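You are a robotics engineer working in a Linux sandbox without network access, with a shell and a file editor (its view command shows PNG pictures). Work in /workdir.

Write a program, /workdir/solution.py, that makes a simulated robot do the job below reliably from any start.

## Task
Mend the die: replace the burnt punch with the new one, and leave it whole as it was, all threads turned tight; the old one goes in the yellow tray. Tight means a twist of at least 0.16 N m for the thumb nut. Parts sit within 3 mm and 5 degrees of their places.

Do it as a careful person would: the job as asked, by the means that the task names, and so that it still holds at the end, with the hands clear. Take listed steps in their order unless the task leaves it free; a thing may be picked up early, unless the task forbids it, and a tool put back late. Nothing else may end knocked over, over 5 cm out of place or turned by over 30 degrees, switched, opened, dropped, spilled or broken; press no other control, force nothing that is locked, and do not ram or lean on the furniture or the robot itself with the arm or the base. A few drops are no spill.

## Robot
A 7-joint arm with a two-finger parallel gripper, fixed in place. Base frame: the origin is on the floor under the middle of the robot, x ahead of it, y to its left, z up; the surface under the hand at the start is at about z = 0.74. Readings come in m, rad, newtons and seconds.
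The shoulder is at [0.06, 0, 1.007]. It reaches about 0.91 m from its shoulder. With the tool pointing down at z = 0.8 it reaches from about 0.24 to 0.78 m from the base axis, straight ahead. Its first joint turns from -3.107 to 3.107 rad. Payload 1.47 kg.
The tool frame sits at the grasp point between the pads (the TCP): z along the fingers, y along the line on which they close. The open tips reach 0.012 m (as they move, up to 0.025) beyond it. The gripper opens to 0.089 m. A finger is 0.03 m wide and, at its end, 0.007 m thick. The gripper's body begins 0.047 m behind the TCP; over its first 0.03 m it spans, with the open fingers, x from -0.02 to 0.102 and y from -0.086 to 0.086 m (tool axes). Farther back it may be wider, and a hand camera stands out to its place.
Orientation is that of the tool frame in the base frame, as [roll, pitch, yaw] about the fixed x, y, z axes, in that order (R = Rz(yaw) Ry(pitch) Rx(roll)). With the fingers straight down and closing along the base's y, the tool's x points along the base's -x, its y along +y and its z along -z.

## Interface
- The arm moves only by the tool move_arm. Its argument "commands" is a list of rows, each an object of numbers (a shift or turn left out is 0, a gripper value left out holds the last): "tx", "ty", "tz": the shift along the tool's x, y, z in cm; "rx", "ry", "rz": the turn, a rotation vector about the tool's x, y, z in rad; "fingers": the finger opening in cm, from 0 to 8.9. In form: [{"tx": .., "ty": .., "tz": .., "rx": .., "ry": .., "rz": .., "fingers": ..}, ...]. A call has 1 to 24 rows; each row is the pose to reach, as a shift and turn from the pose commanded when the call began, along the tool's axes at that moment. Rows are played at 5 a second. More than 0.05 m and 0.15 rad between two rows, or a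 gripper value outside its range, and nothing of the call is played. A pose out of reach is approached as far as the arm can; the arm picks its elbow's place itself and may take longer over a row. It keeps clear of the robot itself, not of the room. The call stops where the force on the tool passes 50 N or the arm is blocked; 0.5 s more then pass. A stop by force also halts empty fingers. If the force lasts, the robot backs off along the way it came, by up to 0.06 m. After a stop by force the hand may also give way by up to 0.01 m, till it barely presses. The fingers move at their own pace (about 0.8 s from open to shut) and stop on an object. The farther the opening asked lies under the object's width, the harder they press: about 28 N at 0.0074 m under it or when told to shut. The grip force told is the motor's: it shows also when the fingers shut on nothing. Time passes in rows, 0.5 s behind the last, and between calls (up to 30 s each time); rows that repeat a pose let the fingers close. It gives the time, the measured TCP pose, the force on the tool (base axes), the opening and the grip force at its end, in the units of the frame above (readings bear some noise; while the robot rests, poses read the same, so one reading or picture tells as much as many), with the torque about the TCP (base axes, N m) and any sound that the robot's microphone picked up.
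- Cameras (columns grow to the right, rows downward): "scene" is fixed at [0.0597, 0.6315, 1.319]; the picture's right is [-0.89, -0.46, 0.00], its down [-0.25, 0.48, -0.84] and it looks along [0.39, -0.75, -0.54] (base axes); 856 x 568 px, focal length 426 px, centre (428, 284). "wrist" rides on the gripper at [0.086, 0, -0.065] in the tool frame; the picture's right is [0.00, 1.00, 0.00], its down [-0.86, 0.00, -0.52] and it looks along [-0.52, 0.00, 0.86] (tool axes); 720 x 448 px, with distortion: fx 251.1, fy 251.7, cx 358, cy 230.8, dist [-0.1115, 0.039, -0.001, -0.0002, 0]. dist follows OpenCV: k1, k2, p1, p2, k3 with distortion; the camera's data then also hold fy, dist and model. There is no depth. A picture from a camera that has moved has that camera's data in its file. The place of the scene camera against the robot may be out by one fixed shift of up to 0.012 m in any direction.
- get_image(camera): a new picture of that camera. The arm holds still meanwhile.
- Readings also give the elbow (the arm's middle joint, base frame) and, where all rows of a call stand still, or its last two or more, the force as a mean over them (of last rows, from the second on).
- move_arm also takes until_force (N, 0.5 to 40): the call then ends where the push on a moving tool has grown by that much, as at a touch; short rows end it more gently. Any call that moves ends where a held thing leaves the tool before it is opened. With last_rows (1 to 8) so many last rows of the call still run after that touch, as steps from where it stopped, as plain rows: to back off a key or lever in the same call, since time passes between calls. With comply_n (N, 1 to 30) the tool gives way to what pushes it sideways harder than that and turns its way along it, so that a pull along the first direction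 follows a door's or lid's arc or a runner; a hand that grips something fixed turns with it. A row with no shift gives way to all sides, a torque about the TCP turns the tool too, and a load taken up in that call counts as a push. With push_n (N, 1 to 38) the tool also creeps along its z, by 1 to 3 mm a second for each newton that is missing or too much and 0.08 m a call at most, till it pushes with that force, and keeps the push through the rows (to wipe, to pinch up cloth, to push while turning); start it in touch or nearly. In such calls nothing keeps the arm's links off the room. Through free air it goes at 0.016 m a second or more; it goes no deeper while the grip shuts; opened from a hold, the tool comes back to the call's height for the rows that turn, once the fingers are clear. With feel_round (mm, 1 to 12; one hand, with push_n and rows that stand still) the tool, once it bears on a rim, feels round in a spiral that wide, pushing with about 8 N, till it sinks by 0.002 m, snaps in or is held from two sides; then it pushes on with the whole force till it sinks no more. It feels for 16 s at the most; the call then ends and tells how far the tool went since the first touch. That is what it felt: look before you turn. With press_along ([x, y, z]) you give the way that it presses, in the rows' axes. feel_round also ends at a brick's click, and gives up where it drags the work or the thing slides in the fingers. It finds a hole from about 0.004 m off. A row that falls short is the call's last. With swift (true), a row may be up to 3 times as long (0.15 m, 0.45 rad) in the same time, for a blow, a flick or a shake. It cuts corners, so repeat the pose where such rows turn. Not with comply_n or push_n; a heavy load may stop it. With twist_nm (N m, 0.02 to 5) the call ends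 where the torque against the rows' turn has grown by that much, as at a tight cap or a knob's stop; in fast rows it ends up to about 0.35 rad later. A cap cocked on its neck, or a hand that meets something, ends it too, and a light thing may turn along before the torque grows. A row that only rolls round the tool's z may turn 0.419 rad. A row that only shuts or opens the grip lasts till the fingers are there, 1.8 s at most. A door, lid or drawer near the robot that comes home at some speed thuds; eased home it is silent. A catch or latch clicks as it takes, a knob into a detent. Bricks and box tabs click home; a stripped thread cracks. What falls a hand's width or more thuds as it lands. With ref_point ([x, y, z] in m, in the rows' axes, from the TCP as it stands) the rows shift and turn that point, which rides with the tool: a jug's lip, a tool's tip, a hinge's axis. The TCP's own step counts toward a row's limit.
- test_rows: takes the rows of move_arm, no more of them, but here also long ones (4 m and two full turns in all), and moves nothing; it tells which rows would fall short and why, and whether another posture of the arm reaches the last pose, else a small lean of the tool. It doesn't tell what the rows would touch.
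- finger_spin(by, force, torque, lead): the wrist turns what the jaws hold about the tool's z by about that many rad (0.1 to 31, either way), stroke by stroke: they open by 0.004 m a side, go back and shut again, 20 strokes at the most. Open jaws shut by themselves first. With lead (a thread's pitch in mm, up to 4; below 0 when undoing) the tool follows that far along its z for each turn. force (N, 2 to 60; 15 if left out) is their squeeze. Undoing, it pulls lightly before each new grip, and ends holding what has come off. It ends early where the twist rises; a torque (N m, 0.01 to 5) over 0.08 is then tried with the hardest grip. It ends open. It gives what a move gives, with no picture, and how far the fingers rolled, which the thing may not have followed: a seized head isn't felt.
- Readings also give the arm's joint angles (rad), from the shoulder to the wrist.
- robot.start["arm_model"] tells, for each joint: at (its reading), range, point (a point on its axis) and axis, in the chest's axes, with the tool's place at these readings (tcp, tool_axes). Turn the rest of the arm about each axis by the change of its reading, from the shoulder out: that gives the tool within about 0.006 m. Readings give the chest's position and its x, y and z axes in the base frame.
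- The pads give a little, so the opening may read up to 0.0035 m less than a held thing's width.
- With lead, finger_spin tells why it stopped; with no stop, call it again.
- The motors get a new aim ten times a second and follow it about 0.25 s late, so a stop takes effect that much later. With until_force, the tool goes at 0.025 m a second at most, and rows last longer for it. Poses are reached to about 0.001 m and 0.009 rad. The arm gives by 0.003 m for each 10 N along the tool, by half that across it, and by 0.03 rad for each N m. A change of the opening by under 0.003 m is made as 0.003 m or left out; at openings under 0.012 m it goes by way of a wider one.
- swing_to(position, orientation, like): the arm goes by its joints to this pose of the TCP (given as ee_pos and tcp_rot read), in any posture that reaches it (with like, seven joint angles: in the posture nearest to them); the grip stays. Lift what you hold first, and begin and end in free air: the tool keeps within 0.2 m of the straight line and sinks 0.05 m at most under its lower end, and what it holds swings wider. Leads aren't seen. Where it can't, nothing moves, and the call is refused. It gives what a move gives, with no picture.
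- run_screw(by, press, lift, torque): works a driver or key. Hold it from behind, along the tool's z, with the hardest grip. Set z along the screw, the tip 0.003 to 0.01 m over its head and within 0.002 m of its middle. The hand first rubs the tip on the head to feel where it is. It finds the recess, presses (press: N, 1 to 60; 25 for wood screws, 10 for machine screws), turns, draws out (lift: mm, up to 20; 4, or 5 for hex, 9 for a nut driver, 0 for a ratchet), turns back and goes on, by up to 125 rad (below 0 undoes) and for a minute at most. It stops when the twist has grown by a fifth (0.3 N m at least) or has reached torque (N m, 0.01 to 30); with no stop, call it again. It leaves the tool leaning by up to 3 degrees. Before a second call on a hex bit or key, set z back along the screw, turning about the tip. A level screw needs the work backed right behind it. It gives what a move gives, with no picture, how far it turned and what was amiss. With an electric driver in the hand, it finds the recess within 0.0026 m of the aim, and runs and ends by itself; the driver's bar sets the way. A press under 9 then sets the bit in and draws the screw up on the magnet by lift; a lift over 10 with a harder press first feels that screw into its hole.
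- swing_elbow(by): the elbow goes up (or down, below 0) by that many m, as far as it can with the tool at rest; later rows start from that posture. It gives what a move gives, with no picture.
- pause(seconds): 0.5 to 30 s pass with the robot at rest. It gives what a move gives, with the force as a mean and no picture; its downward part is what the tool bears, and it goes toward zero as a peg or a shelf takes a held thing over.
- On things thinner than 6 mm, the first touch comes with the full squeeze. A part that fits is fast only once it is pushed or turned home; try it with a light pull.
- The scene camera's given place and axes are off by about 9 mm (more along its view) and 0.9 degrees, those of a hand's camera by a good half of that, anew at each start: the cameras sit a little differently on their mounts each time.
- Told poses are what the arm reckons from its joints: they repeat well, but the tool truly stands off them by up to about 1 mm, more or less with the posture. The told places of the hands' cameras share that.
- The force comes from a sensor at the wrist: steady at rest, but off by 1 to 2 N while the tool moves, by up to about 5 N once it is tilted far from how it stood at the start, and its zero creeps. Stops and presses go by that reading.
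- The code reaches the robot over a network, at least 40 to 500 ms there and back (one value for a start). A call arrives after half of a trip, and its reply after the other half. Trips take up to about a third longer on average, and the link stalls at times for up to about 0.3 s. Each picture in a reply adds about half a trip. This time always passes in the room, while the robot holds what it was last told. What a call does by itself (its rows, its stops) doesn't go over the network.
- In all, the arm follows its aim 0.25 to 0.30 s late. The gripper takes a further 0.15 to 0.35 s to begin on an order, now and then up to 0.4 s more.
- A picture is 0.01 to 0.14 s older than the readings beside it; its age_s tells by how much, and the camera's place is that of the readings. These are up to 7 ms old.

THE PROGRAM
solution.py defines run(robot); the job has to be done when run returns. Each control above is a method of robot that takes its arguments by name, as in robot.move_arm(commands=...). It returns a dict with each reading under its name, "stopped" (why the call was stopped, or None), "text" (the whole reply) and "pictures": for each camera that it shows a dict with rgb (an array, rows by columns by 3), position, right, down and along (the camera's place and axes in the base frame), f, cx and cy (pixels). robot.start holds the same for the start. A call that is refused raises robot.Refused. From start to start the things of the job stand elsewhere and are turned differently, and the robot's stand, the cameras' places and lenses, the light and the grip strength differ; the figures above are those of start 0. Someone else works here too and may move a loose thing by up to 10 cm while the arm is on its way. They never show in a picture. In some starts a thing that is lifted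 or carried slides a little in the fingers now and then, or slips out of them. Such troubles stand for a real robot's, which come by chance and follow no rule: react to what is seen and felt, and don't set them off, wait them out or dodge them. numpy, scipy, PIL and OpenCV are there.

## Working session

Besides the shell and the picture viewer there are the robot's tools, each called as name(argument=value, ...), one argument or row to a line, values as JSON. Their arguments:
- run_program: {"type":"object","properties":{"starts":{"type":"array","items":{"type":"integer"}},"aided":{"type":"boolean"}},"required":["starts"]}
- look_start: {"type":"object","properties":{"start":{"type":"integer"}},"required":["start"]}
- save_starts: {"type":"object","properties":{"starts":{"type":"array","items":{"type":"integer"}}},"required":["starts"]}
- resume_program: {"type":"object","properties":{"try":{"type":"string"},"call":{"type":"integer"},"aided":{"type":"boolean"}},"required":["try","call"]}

Start 0 reads:
time: 0.0
ee_pos: [0.312, -0.3427, 1.0919]
tcp_rot: [-3.142, 0.0, 3.141]
ft_force: [0.0, 0.0, 0.0]
wrist_torque: [0.0, 0.0, 0.0]
opening: 0.0887
finger_force: 0.2
joint angles: [-0.922, -0.176, -0.014, 1.874, -0.002, 1.445, 2.208]
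elbow: [0.0591, -0.001, 1.305]
chest position: [-0.0, 0.0001, 1.007]
chest axes: [[1.0, -0.0002, 0.0], [0.0002, 1.0, 0.0], [0.0, 0.0, 1.0]]
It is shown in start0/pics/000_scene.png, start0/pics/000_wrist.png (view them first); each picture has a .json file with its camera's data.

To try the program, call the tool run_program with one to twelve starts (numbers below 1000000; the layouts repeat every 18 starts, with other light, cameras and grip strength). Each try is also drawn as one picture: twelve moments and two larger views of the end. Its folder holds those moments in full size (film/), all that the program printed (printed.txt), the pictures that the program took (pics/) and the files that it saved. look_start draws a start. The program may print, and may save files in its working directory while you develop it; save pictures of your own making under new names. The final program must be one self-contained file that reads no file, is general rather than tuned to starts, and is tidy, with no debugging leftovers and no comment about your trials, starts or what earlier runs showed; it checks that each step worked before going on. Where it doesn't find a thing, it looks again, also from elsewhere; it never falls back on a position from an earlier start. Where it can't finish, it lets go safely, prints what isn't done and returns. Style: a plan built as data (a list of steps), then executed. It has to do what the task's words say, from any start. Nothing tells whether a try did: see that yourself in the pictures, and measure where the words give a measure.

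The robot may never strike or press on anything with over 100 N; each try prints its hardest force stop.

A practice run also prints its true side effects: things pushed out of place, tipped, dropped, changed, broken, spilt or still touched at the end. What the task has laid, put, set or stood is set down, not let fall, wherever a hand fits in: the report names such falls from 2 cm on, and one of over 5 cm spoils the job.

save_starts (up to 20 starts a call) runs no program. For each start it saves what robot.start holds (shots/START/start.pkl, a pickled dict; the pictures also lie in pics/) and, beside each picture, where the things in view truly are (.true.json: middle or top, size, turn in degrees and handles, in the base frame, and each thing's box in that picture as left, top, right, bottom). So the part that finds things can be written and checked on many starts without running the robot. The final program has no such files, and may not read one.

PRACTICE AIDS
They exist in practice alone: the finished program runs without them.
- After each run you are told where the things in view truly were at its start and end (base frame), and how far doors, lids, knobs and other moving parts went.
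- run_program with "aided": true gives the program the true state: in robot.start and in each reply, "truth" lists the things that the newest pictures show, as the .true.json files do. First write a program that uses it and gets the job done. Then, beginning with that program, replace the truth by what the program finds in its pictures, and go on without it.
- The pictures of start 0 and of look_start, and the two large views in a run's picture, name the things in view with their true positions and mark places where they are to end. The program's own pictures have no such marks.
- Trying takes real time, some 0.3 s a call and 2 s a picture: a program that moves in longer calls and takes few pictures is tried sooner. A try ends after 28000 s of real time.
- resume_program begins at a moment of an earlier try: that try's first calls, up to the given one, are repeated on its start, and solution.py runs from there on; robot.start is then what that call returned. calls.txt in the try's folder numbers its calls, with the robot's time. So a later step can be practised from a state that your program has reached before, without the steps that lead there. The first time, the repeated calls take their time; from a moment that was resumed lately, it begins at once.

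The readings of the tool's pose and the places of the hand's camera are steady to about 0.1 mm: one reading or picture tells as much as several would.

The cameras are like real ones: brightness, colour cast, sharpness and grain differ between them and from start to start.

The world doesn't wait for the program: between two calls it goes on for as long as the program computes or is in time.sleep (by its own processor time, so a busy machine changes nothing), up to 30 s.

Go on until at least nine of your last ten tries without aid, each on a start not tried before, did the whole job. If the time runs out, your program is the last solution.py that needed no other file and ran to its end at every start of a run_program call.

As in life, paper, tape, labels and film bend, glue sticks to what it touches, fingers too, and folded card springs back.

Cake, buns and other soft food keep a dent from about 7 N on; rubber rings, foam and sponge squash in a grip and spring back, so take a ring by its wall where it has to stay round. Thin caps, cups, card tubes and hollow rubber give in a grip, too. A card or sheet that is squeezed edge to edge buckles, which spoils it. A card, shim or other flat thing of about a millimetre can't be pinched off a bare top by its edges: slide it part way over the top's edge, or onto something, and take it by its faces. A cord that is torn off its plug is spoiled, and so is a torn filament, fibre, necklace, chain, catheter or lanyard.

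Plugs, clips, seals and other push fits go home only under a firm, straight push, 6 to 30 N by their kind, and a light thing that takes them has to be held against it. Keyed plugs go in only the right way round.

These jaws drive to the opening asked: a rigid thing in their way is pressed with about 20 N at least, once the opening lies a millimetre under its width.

```bash
cd /workdir; ls -laR . | head -50; cat start0/pics/*.json; nproc; python3 -c "import cv2, scipy, numpy; print(cv2.__version__, scipy.__version__, numpy.__version__)"
```

```text
.:
total 16
drwxr-xr-x  4 agent agent 4096 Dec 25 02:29 .
drwxr-xr-x 22 root  root  4096 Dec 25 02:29 ..
drwxr-xr-x  2 agent agent 4096 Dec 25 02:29 pics
drwxr-xr-x  3 agent agent 4096 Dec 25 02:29 start0

./pics:
total 8
drwxr-xr-x 2 agent agent 4096 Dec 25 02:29 .
drwxr-xr-x 4 agent agent 4096 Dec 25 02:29 ..

./start0:
total 12
drwxr-xr-x 3 agent agent 4096 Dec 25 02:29 .
drwxr-xr-x 4 agent agent 4096 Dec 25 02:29 ..
drwxr-xr-x 2 agent agent 4096 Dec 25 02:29 pics

./start0/pics:
total 1144
drwxr-xr-x 2 agent agent   4096 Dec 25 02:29 .
drwxr-xr-x 3 agent agent   4096 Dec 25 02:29 ..
-rw-r--r-- 1 agent agent    198 Jan  1  1970 000_scene.json
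-rw-r--r-- 1 agent agent 661762 Jan  1  1970 000_scene.png
-rw-r--r-- 1 agent agent    271 Jan  1  1970 000_wrist.json
-rw-r--r-- 1 agent agent 489351 Jan  1  1970 000_wrist.png
{"position": [0.0597, 0.6315, 1.319], "right": [-0.8858, -0.4642, 0.0], "down": [-0.2499, 0.4769, -0.8427], "along": [0.3911, -0.7464, -0.5385], "f": 426.3, "cx": 428.0, "cy": 284.0, "age_s": 0.027}{"position": [0.2259, -0.3429, 1.1563], "right": [-0.0005, 1.0, 0.0], "down": [0.8562, 0.0004, 0.5166], "along": [0.5166, 0.0004, -0.8562], "f": 251.1, "cx": 358.0, "cy": 230.8, "fy": 251.7, "dist": [-0.1115, 0.039, -0.001, -0.0002, 0], "model": "radial", "age_s": 0.042}2
4.12.0 1.16.1 2.3.5
```

View /workdir/start0/pics/000_scene.png

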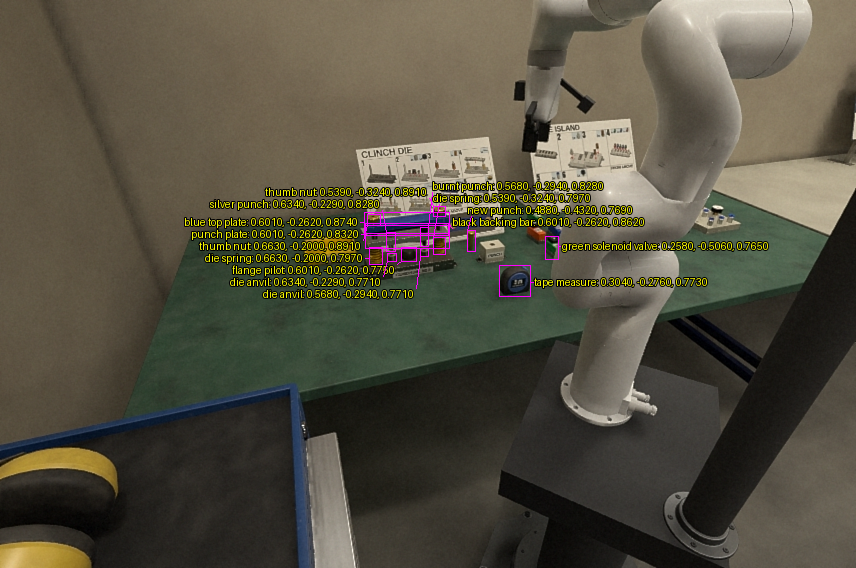

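View /workdir/start0/pics/000_wrist.png

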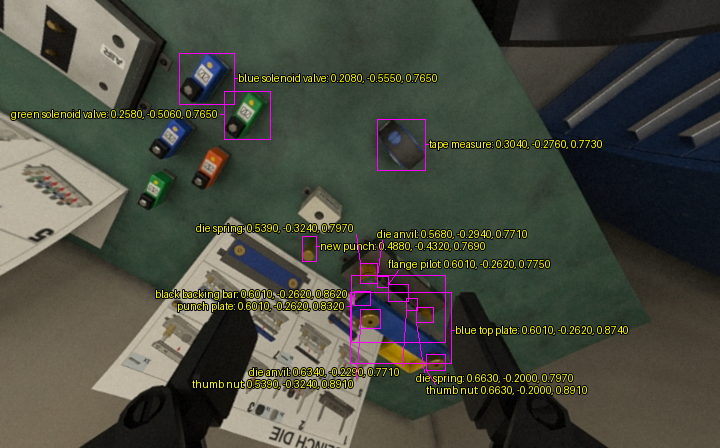

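save_starts(
  starts=[0,1,2,3,4,5,6,7,8,9,10,11,12,13,14,15,16,17],
)

```text
shots/0: start.pkl, pics/000_scene.true.json, pics/000_wrist.true.json
shots/1: start.pkl, pics/000_scene.true.json, pics/000_wrist.true.json
shots/2: start.pkl, pics/000_scene.true.json, pics/000_wrist.true.json
shots/3: start.pkl, pics/000_scene.true.json, pics/000_wrist.true.json
shots/4: start.pkl, pics/000_scene.true.json, pics/000_wrist.true.json
shots/5: start.pkl, pics/000_scene.true.json, pics/000_wrist.true.json
shots/6: start.pkl, pics/000_scene.true.json, pics/000_wrist.true.json
shots/7: start.pkl, pics/000_scene.true.json, pics/000_wrist.true.json
shots/8: start.pkl, pics/000_scene.true.json, pics/000_wrist.true.json
shots/9: start.pkl, pics/000_scene.true.json, pics/000_wrist.true.json
shots/10: start.pkl, pics/000_scene.true.json, pics/000_wrist.true.json
shots/11: start.pkl, pics/000_scene.true.json, pics/000_wrist.true.json
shots/12: start.pkl, pics/000_scene.true.json, pics/000_wrist.true.json
shots/13: start.pkl, pics/000_scene.true.json, pics/000_wrist.true.json
shots/14: start.pkl, pics/000_scene.true.json, pics/000_wrist.true.json
shots/15: start.pkl, pics/000_scene.true.json, pics/000_wrist.true.json
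shots/16: start.pkl, pics/000_scene.true.json, pics/000_wrist.true.json
shots/17: start.pkl, pics/000_scene.true.json, pics/000_wrist.true.json
```

```bash
cd /workdir; ls -R shots/0; cat shots/0/pics/000_scene.true.json; echo; cat shots/0/pics/000_wrist.true.json; python3 -c "
import pickle
d=pickle.load(open('shots/0/start.pkl','rb'))
for k,v in d.items():
    if k!='pictures': print(k,':',v)
print({k:{a:(b if a!='rgb' else b.shape) for a,b in v.items()} for k,v in d['pictures'].items()})
"
```

```text
shots/0:
pics
start.pkl

shots/0/pics:
000_scene.json
000_scene.png
000_scene.true.json
000_wrist.json
000_wrist.png
000_wrist.true.json
{"time_s": 0.0, "things": [{"name": "flange pilot", "centre": [0.601, -0.262, 0.775], "size": [0.041, 0.041, 0.034], "yaw": -135.0, "tilt": 0, "foot_top_z": [0.758, 0.792], "box": [401, 247, 416, 261]}, {"name": "punch plate", "centre": [0.601, -0.262, 0.832], "size": [0.216, 0.048, 0.014], "yaw": -135.0, "tilt": 0, "foot_top_z": [0.825, 0.839], "box": [365, 225, 449, 248]}, {"name": "black backing bar", "centre": [0.601, -0.262, 0.862], "size": [0.216, 0.032, 0.01], "yaw": -135.0, "tilt": 0, "foot_top_z": [0.857, 0.867], "box": [365, 223, 448, 235]}, {"name": "blue top plate", "centre": [0.601, -0.262, 0.874], "size": [0.216, 0.048, 0.014], "yaw": -135.0, "tilt": 0, "foot_top_z": [0.867, 0.881], "box": [364, 212, 449, 233]}, {"name": "silver punch", "centre": [0.634, -0.229, 0.828], "size": [0.022, 0.022, 0.058], "yaw": -135.0, "tilt": 0, "foot_top_z": [0.799, 0.857], "box": [386, 232, 395, 251]}, {"name": "new punch", "centre": [0.488, -0.432, 0.769], "size": [0.022, 0.022, 0.058], "yaw": 18.0, "tilt": 0, "foot_top_z": [0.74, 0.798], "box": [467, 230, 475, 251]}, {"name": "die anvil", "centre": [0.634, -0.229, 0.771], "size": [0.022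, 0.022, 0.026], "yaw": -135.0, "tilt": 0, "foot_top_z": [0.758, 0.784], "box": [387, 253, 396, 261]}, {"name": "die spring", "centre": [0.663, -0.2, 0.797], "size": [0.032, 0.032, 0.055], "yaw": -135.0, "tilt": 0, "foot_top_z": [0.77, 0.825], "box": [369, 247, 382, 264]}, {"name": "die anvil", "centre": [0.568, -0.294, 0.771], "size": [0.022, 0.022, 0.026], "yaw": -135.0, "tilt": 0, "foot_top_z": [0.758, 0.784], "box": [420, 248, 428, 256]}, {"name": "die spring", "centre": [0.539, -0.324, 0.797], "size": [0.032, 0.032, 0.055], "yaw": -135.0, "tilt": 0, "foot_top_z": [0.77, 0.825], "box": [433, 237, 445, 254]}, {"name": "thumb nut", "centre": [0.663, -0.2, 0.891], "size": [0.032, 0.032, 0.018], "yaw": -135.0, "tilt": 0, "foot_top_z": [0.882, 0.9], "box": [367, 214, 380, 225]}, {"name": "thumb nut", "centre": [0.539, -0.324, 0.891], "size": [0.032, 0.032, 0.018], "yaw": -135.0, "tilt": 0, "foot_top_z": [0.882, 0.9], "box": [433, 206, 445, 216]}, {"name": "burnt punch", "centre": [0.568, -0.294, 0.828], "size": [0.022, 0.022, 0.058], "yaw": -135.0, "tilt": 0, "foot_top_z": [0.799, 0.857], "box": [420, 227, 428, 246]}, {"name": "tape measure", "centre": [0.304, -0.276, 0.773], "size": [0.072, 0.032, 0.067], "yaw": -136.0, "tilt": 1, "foot_top_z": [0.74, 0.807], "box": [499, 265, 530, 296]}, {"name": "green solenoid valve", "centre": [0.258, -0.506, 0.765], "size": [0.024, 0.064, 0.051], "yaw": -133.0, "tilt": 0, "foot_top_z": [0.74, 0.791], "box": [545, 236, 558, 259]}, {"name": "blue solenoid valve", "centre": [0.208, -0.555, 0.765], "size": [0.024, 0.064, 0.051], "yaw": -138.0, "tilt": 0, "foot_top_z": [0.74, 0.791]}]}
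{"time_s": 0.0, "things": [{"name": "flange pilot", "centre": [0.601, -0.262, 0.775], "size": [0.041, 0.041, 0.034], "yaw": -135.0, "tilt": 0, "foot_top_z": [0.758, 0.792], "box": [388, 284, 408, 301]}, {"name": "punch plate", "centre": [0.601, -0.262, 0.832], "size": [0.216, 0.048, 0.014], "yaw": -135.0, "tilt": 0, "foot_top_z": [0.825, 0.839], "box": [351, 275, 445, 342]}, {"name": "black backing bar", "centre": [0.601, -0.262, 0.862], "size": [0.216, 0.032, 0.01], "yaw": -135.0, "tilt": 0, "foot_top_z": [0.857, 0.867], "box": [354, 291, 370, 305]}, {"name": "blue top plate", "centre": [0.601, -0.262, 0.874], "size": [0.216, 0.048, 0.014], "yaw": -135.0, "tilt": 0, "foot_top_z": [0.867, 0.881], "box": [350, 292, 451, 363]}, {"name": "silver punch", "centre": [0.634, -0.229, 0.828], "size": [0.022, 0.022, 0.058], "yaw": -135.0, "tilt": 0, "foot_top_z": [0.799, 0.857]}, {"name": "new punch", "centre": [0.488, -0.432, 0.769], "size": [0.022, 0.022, 0.058], "yaw": 18.0, "tilt": 0, "foot_top_z": [0.74, 0.798], "box": [302, 236, 316, 261]}, {"name": "die anvil", "centre": [0.634, -0.229, 0.771], "size": [0.022, 0.022, 0.026], "yaw": -135.0, "tilt": 0, "foot_top_z": [0.758, 0.784], "box": [406, 298, 417, 310]}, {"name": "die spring", "centre": [0.663, -0.2, 0.797], "size": [0.032, 0.032, 0.055], "yaw": -135.0, "tilt": 0, "foot_top_z": [0.77, 0.825], "box": [416, 307, 433, 322]}, {"name": "die anvil", "centre": [0.568, -0.294, 0.771], "size": [0.022, 0.022, 0.026], "yaw": -135.0, "tilt": 0, "foot_top_z": [0.758, 0.784], "box": [377, 276, 388, 287]}, {"name": "die spring", "centre": [0.539, -0.324, 0.797], "size": [0.032, 0.032, 0.055], "yaw": -135.0, "tilt": 0, "foot_top_z": [0.77, 0.825], "box": [360, 263, 377, 283]}, {"name": "thumb nut", "centre": [0.663, -0.2, 0.891], "size":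 [0.032, 0.032, 0.018], "yaw": -135.0, "tilt": 0, "foot_top_z": [0.882, 0.9], "box": [426, 354, 445, 370]}, {"name": "thumb nut", "centre": [0.539, -0.324, 0.891], "size": [0.032, 0.032, 0.018], "yaw": -135.0, "tilt": 0, "foot_top_z": [0.882, 0.9], "box": [360, 309, 380, 328]}, {"name": "burnt punch", "centre": [0.568, -0.294, 0.828], "size": [0.022, 0.022, 0.058], "yaw": -135.0, "tilt": 0, "foot_top_z": [0.799, 0.857]}, {"name": "tape measure", "centre": [0.304, -0.276, 0.773], "size": [0.072, 0.032, 0.067], "yaw": -136.0, "tilt": 1, "foot_top_z": [0.74, 0.807], "box": [377, 119, 425, 170]}, {"name": "green solenoid valve", "centre": [0.258, -0.506, 0.765], "size": [0.024, 0.064, 0.051], "yaw": -133.0, "tilt": 0, "foot_top_z": [0.74, 0.791], "box": [224, 91, 270, 139]}, {"name": "blue solenoid valve", "centre": [0.208, -0.555, 0.765], "size": [0.024, 0.064, 0.051], "yaw": -138.0, "tilt": 0, "foot_top_z": [0.74, 0.791], "box": [179, 53, 234, 104]}]}stopped : None
text : time: 0.0
ee_pos: [0.312, -0.3427, 1.0919]
tcp_rot: [-3.142, 0.0, 3.141]
ft_force: [0.0, 0.0, 0.0]
wrist_torque: [0.0, 0.0, 0.0]
opening: 0.0887
finger_force: 0.2
joint angles: [-0.922, -0.176, -0.014, 1.874, -0.002, 1.445, 2.208]
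elbow: [0.0591, -0.001, 1.305]
chest position: [-0.0, 0.0001, 1.007]
chest axes: [[1.0, -0.0002, 0.0], [0.0002, 1.0, 0.0], [0.0, 0.0, 1.0]]
time : 0.0
ee_pos : [0.312, -0.3427, 1.0919]
tcp_rot : [-3.142, 0.0, 3.141]
ft_force : [0.0, 0.0, 0.0]
wrist_torque : [0.0, 0.0, 0.0]
opening : 0.0887
finger_force : 0.2
joint angles : [-0.922, -0.176, -0.014, 1.874, -0.002, 1.445, 2.208]
elbow : [0.0591, -0.001, 1.305]
chest position : [-0.0, 0.0001, 1.007]
chest axes : [[1.0, -0.0002, 0.0], [0.0002, 1.0, 0.0], [0.0, 0.0, 1.0]]
arm_model : {'at': [-0.92118, -0.17698, -0.01396, 1.87361, -0.00209, 1.44548, 2.20767], 'range': [[-3.05433, 3.05433], [-2.02458, 2.05949], [-3.05433, 3.05433], [-0.05236, 3.15905], [-3.05433, 3.05433], [-1.65806, 3.10669], [-3.05433, 3.05433]], 'point': [[0.06, 0.0, 0.0], [0.06, 0.0, 0.0], [0.0288, 0.0411, 0.2884], [0.0595, -0.0005, 0.2977], [0.267, -0.2817, 0.3316], [0.267, -0.2817, 0.3316], [0.3122, -0.3428, 0.2345]], 'axis': [[0.0, 0.0, 1.0], [0.7963, 0.6049, 0.0], [-0.1065, 0.1402, 0.9844], [0.8045, 0.594, 0.0024], [0.5896, -0.7979, -0.1255], [0.8043, 0.5942, 0.0003], [0.0, 0.0006, -1.0]], 'slides': [False, False, False, False, False, False, False], 'tcp': [0.3122, -0.3427, 0.0847], 'tool_axes': [[-1.0, 0.0005, 0.0], [0.0005, 1.0, 0.0006], [0.0, 0.0006, -1.0]]}
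{'scene': {'position': array([0.0597, 0.6315, 1.319 ]), 'right': array([-0.8858, -0.4642,  0.    ]), 'down': array([-0.2499,  0.4769, -0.8427]), 'along': array([ 0.3911, -0.7464, -0.5385]), 'f': 426.3, 'cx': 428.0, 'cy': 284.0, 'age_s': 0.027, 'rgb': (568, 856, 3)}, 'wrist': {'position': array([ 0.2259, -0.3429,  1.1563]), 'right': array([-5.e-04,  1.e+00,  0.e+00]), 'down': array([8.562e-01, 4.000e-04, 5.166e-01]), 'along': array([ 5.166e-01,  4.000e-04, -8.562e-01]), 'f': 251.1, 'cx': 358.0, 'cy': 230.8, 'fy': 251.7, 'dist': array([-0.1115,  0.039 , -0.001 , -0.0002,  0.    ]), 'model': 'radial', 'age_s': 0.042, 'rgb': (448, 720, 3)}}
```

```bash
cd /workdir; python3 -c "
import pickle,json,numpy as np
for s in range(18):
    d=pickle.load(open(f'shots/{s}/start.pkl','rb'))
    t=json.load(open(f'shots/{s}/pics/000_scene.true.json'))['things']
    print(s,d['ee_pos'],d['tcp_rot'],d['joint angles'],d['chest position'], d['pictures']['scene']['position'],d['pictures']['scene']['rgb'].shape,d['pictures']['wrist']['rgb'].shape,d['pictures']['wrist']['f'])
    for x in t:
        if x['name'] in('die anvil','die spring','flange pilot','black backing bar','punch plate'): continue
        print('     ',x['name'],x['centre'],x['size'],x['yaw'],x['tilt'], 'box' in x)
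"
```

```text
0 [0.312, -0.3427, 1.0919] [-3.142, 0.0, 3.141] [-0.922, -0.176, -0.014, 1.874, -0.002, 1.445, 2.208] [-0.0, 0.0001, 1.007] [0.0597 0.6315 1.319 ] (568, 856, 3) (448, 720, 3) 251.1
      blue top plate [0.601, -0.262, 0.874] [0.216, 0.048, 0.014] -135.0 0 True
      silver punch [0.634, -0.229, 0.828] [0.022, 0.022, 0.058] -135.0 0 True
      new punch [0.488, -0.432, 0.769] [0.022, 0.022, 0.058] 18.0 0 True
      thumb nut [0.663, -0.2, 0.891] [0.032, 0.032, 0.018] -135.0 0 True
      thumb nut [0.539, -0.324, 0.891] [0.032, 0.032, 0.018] -135.0 0 True
      burnt punch [0.568, -0.294, 0.828] [0.022, 0.022, 0.058] -135.0 0 True
      tape measure [0.304, -0.276, 0.773] [0.072, 0.032, 0.067] -136.0 1 True
      green solenoid valve [0.258, -0.506, 0.765] [0.024, 0.064, 0.051] -133.0 0 True
      blue solenoid valve [0.208, -0.555, 0.765] [0.024, 0.064, 0.051] -138.0 0 False
1 [0.4289, 0.0623, 1.0817] [3.141, 0.0, 3.141] [1.466, -0.721, -0.894, 2.03, -0.541, 1.609, -2.45] [-0.0, -0.0, 1.0068] [0.0698 0.4898 1.3215] (568, 856, 3) (448, 720, 3) 251.1
      blue top plate [0.71, 0.04, 0.874] [0.216, 0.048, 0.014] -90.0 0 True
      silver punch [0.71, 0.086, 0.828] [0.022, 0.022, 0.058] -90.0 0 True
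      new punch [0.783, -0.155, 0.769] [0.022, 0.022, 0.058] -48.0 0 True
      thumb nut [0.71, 0.128, 0.891] [0.032, 0.032, 0.018] -90.0 0 True
      thumb nut [0.71, -0.048, 0.891] [0.032, 0.032, 0.018] -90.0 0 True
      burnt punch [0.71, -0.006, 0.828] [0.022, 0.022, 0.058] -90.0 0 TrueTraceback (most recent call last):
  File "<string>", line 9, in <module>
    print('     ',x['name'],x['centre'],x['size'],x['yaw'],x['tilt'], 'box' in x)
                            ~^^^^^^^^^^
KeyError: 'centre'
```

```bash
cd /workdir; mkdir -p v; python3 -c "
import pickle,cv2,numpy as np
for cam in ('scene','wrist'):
  for k in range(3):
    ims=[]
    for s in range(6*k,6*k+6):
        d=pickle.load(open(f'shots/{s}/start.pkl','rb'))
        im=cv2.resize(d['pictures'][cam]['rgb'][:,:,::-1],(856,568) if cam=='scene' else (720,448)).copy()
        cv2.putText(im,str(s),(5,25),0,0.9,(0,255,255),2)
        ims.append(im)
    cv2.imwrite(f'v/{cam}{k}.png',np.vstack([np.hstack(ims[i:i+2]) for i in (0,2,4)]))
"
```

```text
(no output)
```

```bash
cd /workdir; python3 -c "
import pickle,json,numpy as np
for s in range(18):
    d=pickle.load(open(f'shots/{s}/start.pkl','rb'))
    t=json.load(open(f'shots/{s}/pics/000_scene.true.json'))['things']
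    print(s,d['ee_pos'],d['tcp_rot'],d['joint angles'],d['chest position'], d['pictures']['scene']['position'],d['pictures']['wrist']['f'])
    for x in t:
        if x['name'] in('die anvil','die spring','flange pilot','black backing bar','punch plate','thumb nut'): continue
        if 'centre' not in x: print('    ',x); continue
        print('     ',x['name'],x['centre'],x['size'],x['yaw'],x['tilt'], 'box' in x, round(np.hypot(*x['centre'][:2]),3))
"
```

```text
0 [0.312, -0.3427, 1.0919] [-3.142, 0.0, 3.141] [-0.922, -0.176, -0.014, 1.874, -0.002, 1.445, 2.208] [-0.0, 0.0001, 1.007] [0.0597 0.6315 1.319 ] 251.1
      blue top plate [0.601, -0.262, 0.874] [0.216, 0.048, 0.014] -135.0 0 True 0.656
      silver punch [0.634, -0.229, 0.828] [0.022, 0.022, 0.058] -135.0 0 True 0.674
      new punch [0.488, -0.432, 0.769] [0.022, 0.022, 0.058] 18.0 0 True 0.652
      burnt punch [0.568, -0.294, 0.828] [0.022, 0.022, 0.058] -135.0 0 True 0.64
      tape measure [0.304, -0.276, 0.773] [0.072, 0.032, 0.067] -136.0 1 True 0.411
      green solenoid valve [0.258, -0.506, 0.765] [0.024, 0.064, 0.051] -133.0 0 True 0.568
      blue solenoid valve [0.208, -0.555, 0.765] [0.024, 0.064, 0.051] -138.0 0 False 0.593
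1 [0.4289, 0.0623, 1.0817] [3.141, 0.0, 3.141] [1.466, -0.721, -0.894, 2.03, -0.541, 1.609, -2.45] [-0.0, -0.0, 1.0068] [0.0698 0.4898 1.3215] 251.1
      blue top plate [0.71, 0.04, 0.874] [0.216, 0.048, 0.014] -90.0 0 True 0.711
      silver punch [0.71, 0.086, 0.828] [0.022, 0.022, 0.058] -90.0 0 True 0.715
      new punch [0.783, -0.155, 0.769] [0.022, 0.022, 0.058] -48.0 0 True 0.798
      burnt punch [0.71, -0.006, 0.828] [0.022, 0.022, 0.058] -90.0 0 True 0.71
     {'name': 'yellow tray', 'top': [0.645, 0.259, 0.744], 'size': [0.124, 0.084], 'yaw': -66.0}
      tape measure [0.51, -0.18, 0.773] [0.072, 0.032, 0.067] -91.0 1 True 0.541
      yellow tray [0.645, 0.259, 0.757] [0.14, 0.1, 0.035] -66.0 0 True 0.695
2 [0.1971, 0.2991, 1.0883] [-3.141, 0.0, 3.142] [1.133, -0.503, 0.007, 2.164, 0.003, 1.478, -2.004] [-0.0001, 0.0, 1.007] [0.0654 0.6427 1.3143] 251.1
      blue top plate [0.61, 0.24, 0.874] [0.216, 0.048, 0.014] -90.0 0 True 0.656
      silver punch [0.61, 0.286, 0.828] [0.022, 0.022, 0.058] -90.0 0 True 0.674
      new punch [0.497, -0.005, 0.769] [0.022, 0.022, 0.058] -99.0 0 True 0.497
      burnt punch [0.61, 0.194, 0.828] [0.022, 0.022, 0.058] -90.0 0 True 0.64
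     {'name': 'yellow tray', 'top': [0.598, 0.518, 0.744], 'size': [0.124, 0.084], 'yaw': -64.0}
3 [0.3776, 0.1058, 1.1416] [-3.14, 0.002, 3.139] [1.449, -0.689, -0.695, 1.941, -0.429, 1.747, -2.344] [0.0, -0.0, 1.0069] [-1.2044 -3.5227  1.9807] 251.1
      blue top plate [0.66, 0.19, 0.874] [0.216, 0.048, 0.014] -90.0 0 True 0.687
      silver punch [0.66, 0.236, 0.828] [0.022, 0.022, 0.058] -90.0 0 False 0.701
      new punch [0.539, -0.019, 0.769] [0.022, 0.022, 0.058] -37.0 0 False 0.539
      burnt punch [0.66, 0.144, 0.828] [0.022, 0.022, 0.058] -90.0 0 False 0.676
     {'name': 'yellow tray', 'top': [0.598, 0.428, 0.744], 'size': [0.124, 0.084], 'yaw': -97.0}
      tape measure [0.46, -0.03, 0.773] [0.072, 0.032, 0.067] -91.0 1 True 0.461
4 [0.4203, 0.0875, 1.103] [-3.14, -0.002, -3.142] [1.504, -0.681, -0.859, 1.972, -0.497, 1.649, -2.41] [-0.0001, 0.0, 1.0071] [-0.9271 -3.6648  2.0136] 251.1
      blue top plate [0.71, 0.04, 0.874] [0.216, 0.048, 0.014] -90.0 0 True 0.711
      silver punch [0.71, 0.086, 0.828] [0.022, 0.022, 0.058] -90.0 0 False 0.715
      new punch [0.592, -0.16, 0.769] [0.022, 0.022, 0.058] 72.0 0 False 0.613
      burnt punch [0.71, -0.006, 0.828] [0.022, 0.022, 0.058] -90.0 0 False 0.71
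     {'name': 'yellow tray', 'top': [0.749, 0.286, 0.744], 'size': [0.124, 0.084], 'yaw': -116.0}
      tape measure [0.51, -0.18, 0.773] [0.072, 0.032, 0.067] -91.0 1 True 0.541
5 [0.0965, -0.4212, 1.0552] [-3.138, 0.0, -3.14] [-1.489, -0.195, 0.005, 1.997, 0.0, 1.337, 1.656] [-0.0, -0.0001, 1.0071] [0.2199 0.4777 1.3213] 251.1
      blue top plate [0.601, -0.403, 0.874] [0.216, 0.048, 0.014] -135.0 0 True 0.724
      silver punch [0.633, -0.371, 0.828] [0.022, 0.022, 0.058] -135.0 0 True 0.734
      new punch [0.546, -0.592, 0.769] [0.022, 0.022, 0.058] 6.0 0 True 0.805
      burnt punch [0.568, -0.436, 0.828] [0.022, 0.022, 0.058] -135.0 0 True 0.716
     {'name': 'yellow tray', 'top': [0.726, -0.206, 0.744], 'size': [0.124, 0.084], 'yaw': -128.0}
      tape measure [0.304, -0.417, 0.773] [0.072, 0.032, 0.067] -136.0 1 True 0.516
      green solenoid valve [0.258, -0.647, 0.765] [0.024, 0.064, 0.051] -133.0 0 True 0.697
6 [0.255, -0.2857, 1.1327] [-3.141, 0.0, 3.142] [-0.97, -0.419, -0.002, 1.972, 0.0, 1.588, 2.169] [0.0001, -0.0002, 1.007] [0.3916 0.4774 1.3266] 251.1
      blue top plate [0.601, -0.403, 0.874] [0.216, 0.048, 0.014] -135.0 0 True 0.724
      silver punch [0.633, -0.371, 0.828] [0.022, 0.022, 0.058] -135.0 0 True 0.734
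      new punch [0.471, -0.408, 0.769] [0.022, 0.022, 0.058] 11.0 0 True 0.623
      burnt punch [0.568, -0.436, 0.828] [0.022, 0.022, 0.058] -135.0 0 True 0.716
     {'name': 'yellow tray', 'top': [0.827, -0.279, 0.744], 'size': [0.124, 0.084], 'yaw': -137.0}
      tape measure [0.304, -0.417, 0.773] [0.072, 0.032, 0.067] -136.0 1 True 0.516
7 [0.3343, 0.2419, 1.1292] [3.141, 0.0, -3.141] [0.726, -0.358, -0.003, 1.932, -0.002, 1.566, -2.417] [0.0001, -0.0001, 1.0069] [ 0.0692 -0.487   1.3236] 251.1
      blue top plate [0.66, 0.14, 0.874] [0.216, 0.048, 0.014] -90.0 0 True 0.675
      silver punch [0.66, 0.186, 0.828] [0.022, 0.022, 0.058] -90.0 0 True 0.686
      new punch [0.549, -0.085, 0.769] [0.022, 0.022, 0.058] 109.0 0 True 0.556
      burnt punch [0.66, 0.094, 0.828] [0.022, 0.022, 0.058] -90.0 0 True 0.667
     {'name': 'yellow tray', 'top': [0.691, 0.388, 0.744], 'size': [0.124, 0.084], 'yaw': -92.0}
8 [0.4047, 0.04, 1.101] [-3.14, -0.002, -3.141] [1.405, -0.801, -0.806, 2.035, -0.552, 1.705, -2.447] [0.0003, -0.0001, 1.007] [-3.3858 -1.745   1.9829] 251.1
      blue top plate [0.495, -0.368, 0.874] [0.216, 0.048, 0.014] -135.0 0 True 0.617
      silver punch [0.527, -0.335, 0.828] [0.022, 0.022, 0.058] -135.0 0 False 0.624
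      burnt punch [0.462, -0.4, 0.828] [0.022, 0.022, 0.058] -135.0 0 False 0.611
     {'name': 'yellow tray', 'top': [0.68, -0.202, 0.744], 'size': [0.124, 0.084], 'yaw': -151.0}
9 [0.3679, -0.2808, 1.1185] [-3.142, 0.0, -3.142] [-0.539, -0.199, -0.175, 1.815, -0.035, 1.522, 2.433] [0.0001, -0.0001, 1.0071] [0.0635 0.636  1.4771] 251.1
      blue top plate [0.53, -0.403, 0.874] [0.216, 0.048, 0.014] -135.0 0 True 0.666
      silver punch [0.563, -0.371, 0.828] [0.022, 0.022, 0.058] -135.0 0 True 0.674
      new punch [0.397, -0.597, 0.769] [0.022, 0.022, 0.058] -83.0 0 True 0.717
      burnt punch [0.498, -0.436, 0.828] [0.022, 0.022, 0.058] -135.0 0 True 0.662
     {'name': 'yellow tray', 'top': [0.739, -0.256, 0.744], 'size': [0.124, 0.084], 'yaw': -142.0}
      tape measure [0.233, -0.417, 0.773] [0.072, 0.032, 0.067] -136.0 1 True 0.478
10 [0.4468, -0.0914, 1.0532] [-3.142, 0.0, 3.141] [-0.501, -0.286, 0.232, 2.079, 0.066, 1.342, 2.848] [0.0001, 0.0001, 1.007] [0.2281 0.4828 1.3164] 251.1
      blue top plate [0.71, 0.14, 0.874] [0.216, 0.048, 0.014] -90.0 0 True 0.724
      silver punch [0.71, 0.186, 0.828] [0.022, 0.022, 0.058] -90.0 0 True 0.734
      new punch [0.78, -0.094, 0.769] [0.022, 0.022, 0.058] -168.0 0 True 0.786
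      burnt punch [0.71, 0.094, 0.828] [0.022, 0.022, 0.058] -90.0 0 True 0.716
     {'name': 'yellow tray', 'top': [0.702, 0.407, 0.744], 'size': [0.124, 0.084], 'yaw': -62.0}
      tape measure [0.51, -0.08, 0.773] [0.072, 0.032, 0.067] -91.0 1 True 0.516
      green solenoid valve [0.64, -0.275, 0.765] [0.024, 0.064, 0.051] -88.0 0 True 0.697
11 [0.188, 0.368, 1.0976] [3.138, 0.0, -3.14] [1.229, -0.297, 0.005, 1.972, 0.002, 1.464, -1.908] [-0.0002, -0.0, 1.0071] [-1.1372 -3.4446  2.0376] 251.1
      blue top plate [0.61, 0.24, 0.874] [0.216, 0.048, 0.014] -90.0 0 True 0.656
      silver punch [0.61, 0.286, 0.828] [0.022, 0.022, 0.058] -90.0 0 False 0.674
      burnt punch [0.61, 0.194, 0.828] [0.022, 0.022, 0.058] -90.0 0 False 0.64
     {'name': 'yellow tray', 'top': [0.62, 0.464, 0.744], 'size': [0.124, 0.084], 'yaw': -99.0}
12 [0.4731, 0.2478, 1.0993] [-3.141, 0.0, 3.141] [0.457, 0.017, 0.084, 1.641, -0.002, 1.484, -2.601] [0.0, -0.0001, 1.0071] [0.0598 0.4842 1.316 ] 251.1
      blue top plate [0.61, 0.09, 0.874] [0.216, 0.048, 0.014] -90.0 0 True 0.617
      silver punch [0.61, 0.136, 0.828] [0.022, 0.022, 0.058] -90.0 0 True 0.625
      new punch [0.482, 0.154, 0.769] [0.022, 0.022, 0.058] 135.0 0 True 0.506
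      burnt punch [0.61, 0.044, 0.828] [0.022, 0.022, 0.058] -90.0 0 True 0.612
     {'name': 'yellow tray', 'top': [0.543, 0.329, 0.744], 'size': [0.124, 0.084], 'yaw': -86.0}
      yellow tray [0.543, 0.329, 0.757] [0.14, 0.1, 0.035] -86.0 0 True 0.635
13 [0.3395, 0.4117, 1.1234] [-3.14, -0.002, -3.14] [0.97, 0.093, 0.003, 1.482, 0.0, 1.569, -2.168] [0.0, 0.0002, 1.0069] [0.0675 0.639  1.3186] 251.1
      blue top plate [0.66, 0.29, 0.874] [0.216, 0.048, 0.014] -90.0 0 True 0.721
      silver punch [0.66, 0.336, 0.828] [0.022, 0.022, 0.058] -90.0 0 True 0.741
      new punch [0.671, 0.076, 0.769] [0.022, 0.022, 0.058] 135.0 0 True 0.675
      burnt punch [0.66, 0.244, 0.828] [0.022, 0.022, 0.058] -90.0 0 True 0.704
     {'name': 'yellow tray', 'top': [0.647, 0.573, 0.744], 'size': [0.124, 0.084], 'yaw': -105.0}
14 [0.3866, -0.1776, 1.0522] [3.141, 0.0, 3.14] [-0.656, -0.368, 0.133, 2.159, 0.049, 1.347, 2.599] [-0.0, 0.0002, 1.007] [0.2382 0.4837 1.3281] 251.1
      blue top plate [0.601, -0.403, 0.874] [0.216, 0.048, 0.014] -135.0 0 True 0.724
      silver punch [0.633, -0.371, 0.828] [0.022, 0.022, 0.058] -135.0 0 True 0.734
      new punch [0.495, -0.576, 0.769] [0.022, 0.022, 0.058] -31.0 0 True 0.759
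      burnt punch [0.568, -0.436, 0.828] [0.022, 0.022, 0.058] -135.0 0 True 0.716
     {'name': 'yellow tray', 'top': [0.797, -0.203, 0.744], 'size': [0.124, 0.084], 'yaw': -132.0}
      tape measure [0.304, -0.417, 0.773] [0.072, 0.032, 0.067] -136.0 1 True 0.516
15 [0.3939, -0.0893, 1.0868] [3.142, 0.0, -3.142] [-1.702, -0.955, 0.845, 2.066, 0.672, 1.775, 2.175] [-0.0001, 0.0, 1.007] [0.2368 0.6342 1.3234] 251.1
      blue top plate [0.636, -0.368, 0.874] [0.216, 0.048, 0.014] -135.0 0 True 0.735
      silver punch [0.669, -0.335, 0.828] [0.022, 0.022, 0.058] -135.0 0 True 0.748
      new punch [0.423, -0.492, 0.769] [0.022, 0.022, 0.058] 71.0 0 True 0.649
      burnt punch [0.604, -0.4, 0.828] [0.022, 0.022, 0.058] -135.0 0 True 0.724
     {'name': 'yellow tray', 'top': [0.745, -0.148, 0.744], 'size': [0.124, 0.084], 'yaw': -159.0}
      tape measure [0.339, -0.382, 0.773] [0.072, 0.032, 0.067] -136.0 1 True 0.511
16 [0.1735, -0.3139, 1.084] [3.141, 0.0, 3.142] [-1.237, -0.489, 0.01, 2.166, 0.005, 1.464, 1.913] [-0.0, -0.0001, 1.007] [0.4016 0.4779 1.3213] 251.1
      blue top plate [0.601, -0.332, 0.874] [0.216, 0.048, 0.014] -135.0 0 True 0.687
      silver punch [0.634, -0.3, 0.828] [0.022, 0.022, 0.058] -135.0 0 True 0.701
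      burnt punch [0.568, -0.365, 0.828] [0.022, 0.022, 0.058] -135.0 0 True 0.675
     {'name': 'yellow tray', 'top': [0.748, -0.127, 0.744], 'size': [0.124, 0.084], 'yaw': -130.0}
      tape measure [0.304, -0.346, 0.773] [0.072, 0.032, 0.067] -136.0 1 True 0.461
      green solenoid valve [0.258, -0.576, 0.765] [0.024, 0.064, 0.051] -133.0 0 True 0.631
17 [0.4238, -0.1076, 1.0583] [3.141, -0.002, -3.14] [-1.684, -0.805, 0.958, 2.07, 0.63, 1.604, 2.258] [-0.0, -0.0002, 1.0071] [0.0498 0.6301 1.3176] 251.1
      blue top plate [0.61, 0.24, 0.874] [0.216, 0.048, 0.014] -90.0 0 True 0.656
      silver punch [0.61, 0.286, 0.828] [0.022, 0.022, 0.058] -90.0 0 True 0.674
      new punch [0.551, 0.189, 0.769] [0.022, 0.022, 0.058] -37.0 0 True 0.583
      burnt punch [0.61, 0.194, 0.828] [0.022, 0.022, 0.058] -90.0 0 True 0.64
     {'name': 'yellow tray', 'top': [0.554, 0.482, 0.744], 'size': [0.124, 0.084], 'yaw': -125.0}
      tape measure [0.41, 0.02, 0.773] [0.072, 0.032, 0.067] -91.0 1 True 0.41
      green solenoid valve [0.54, -0.175, 0.765] [0.024, 0.064, 0.051] -88.0 0 True 0.568
```

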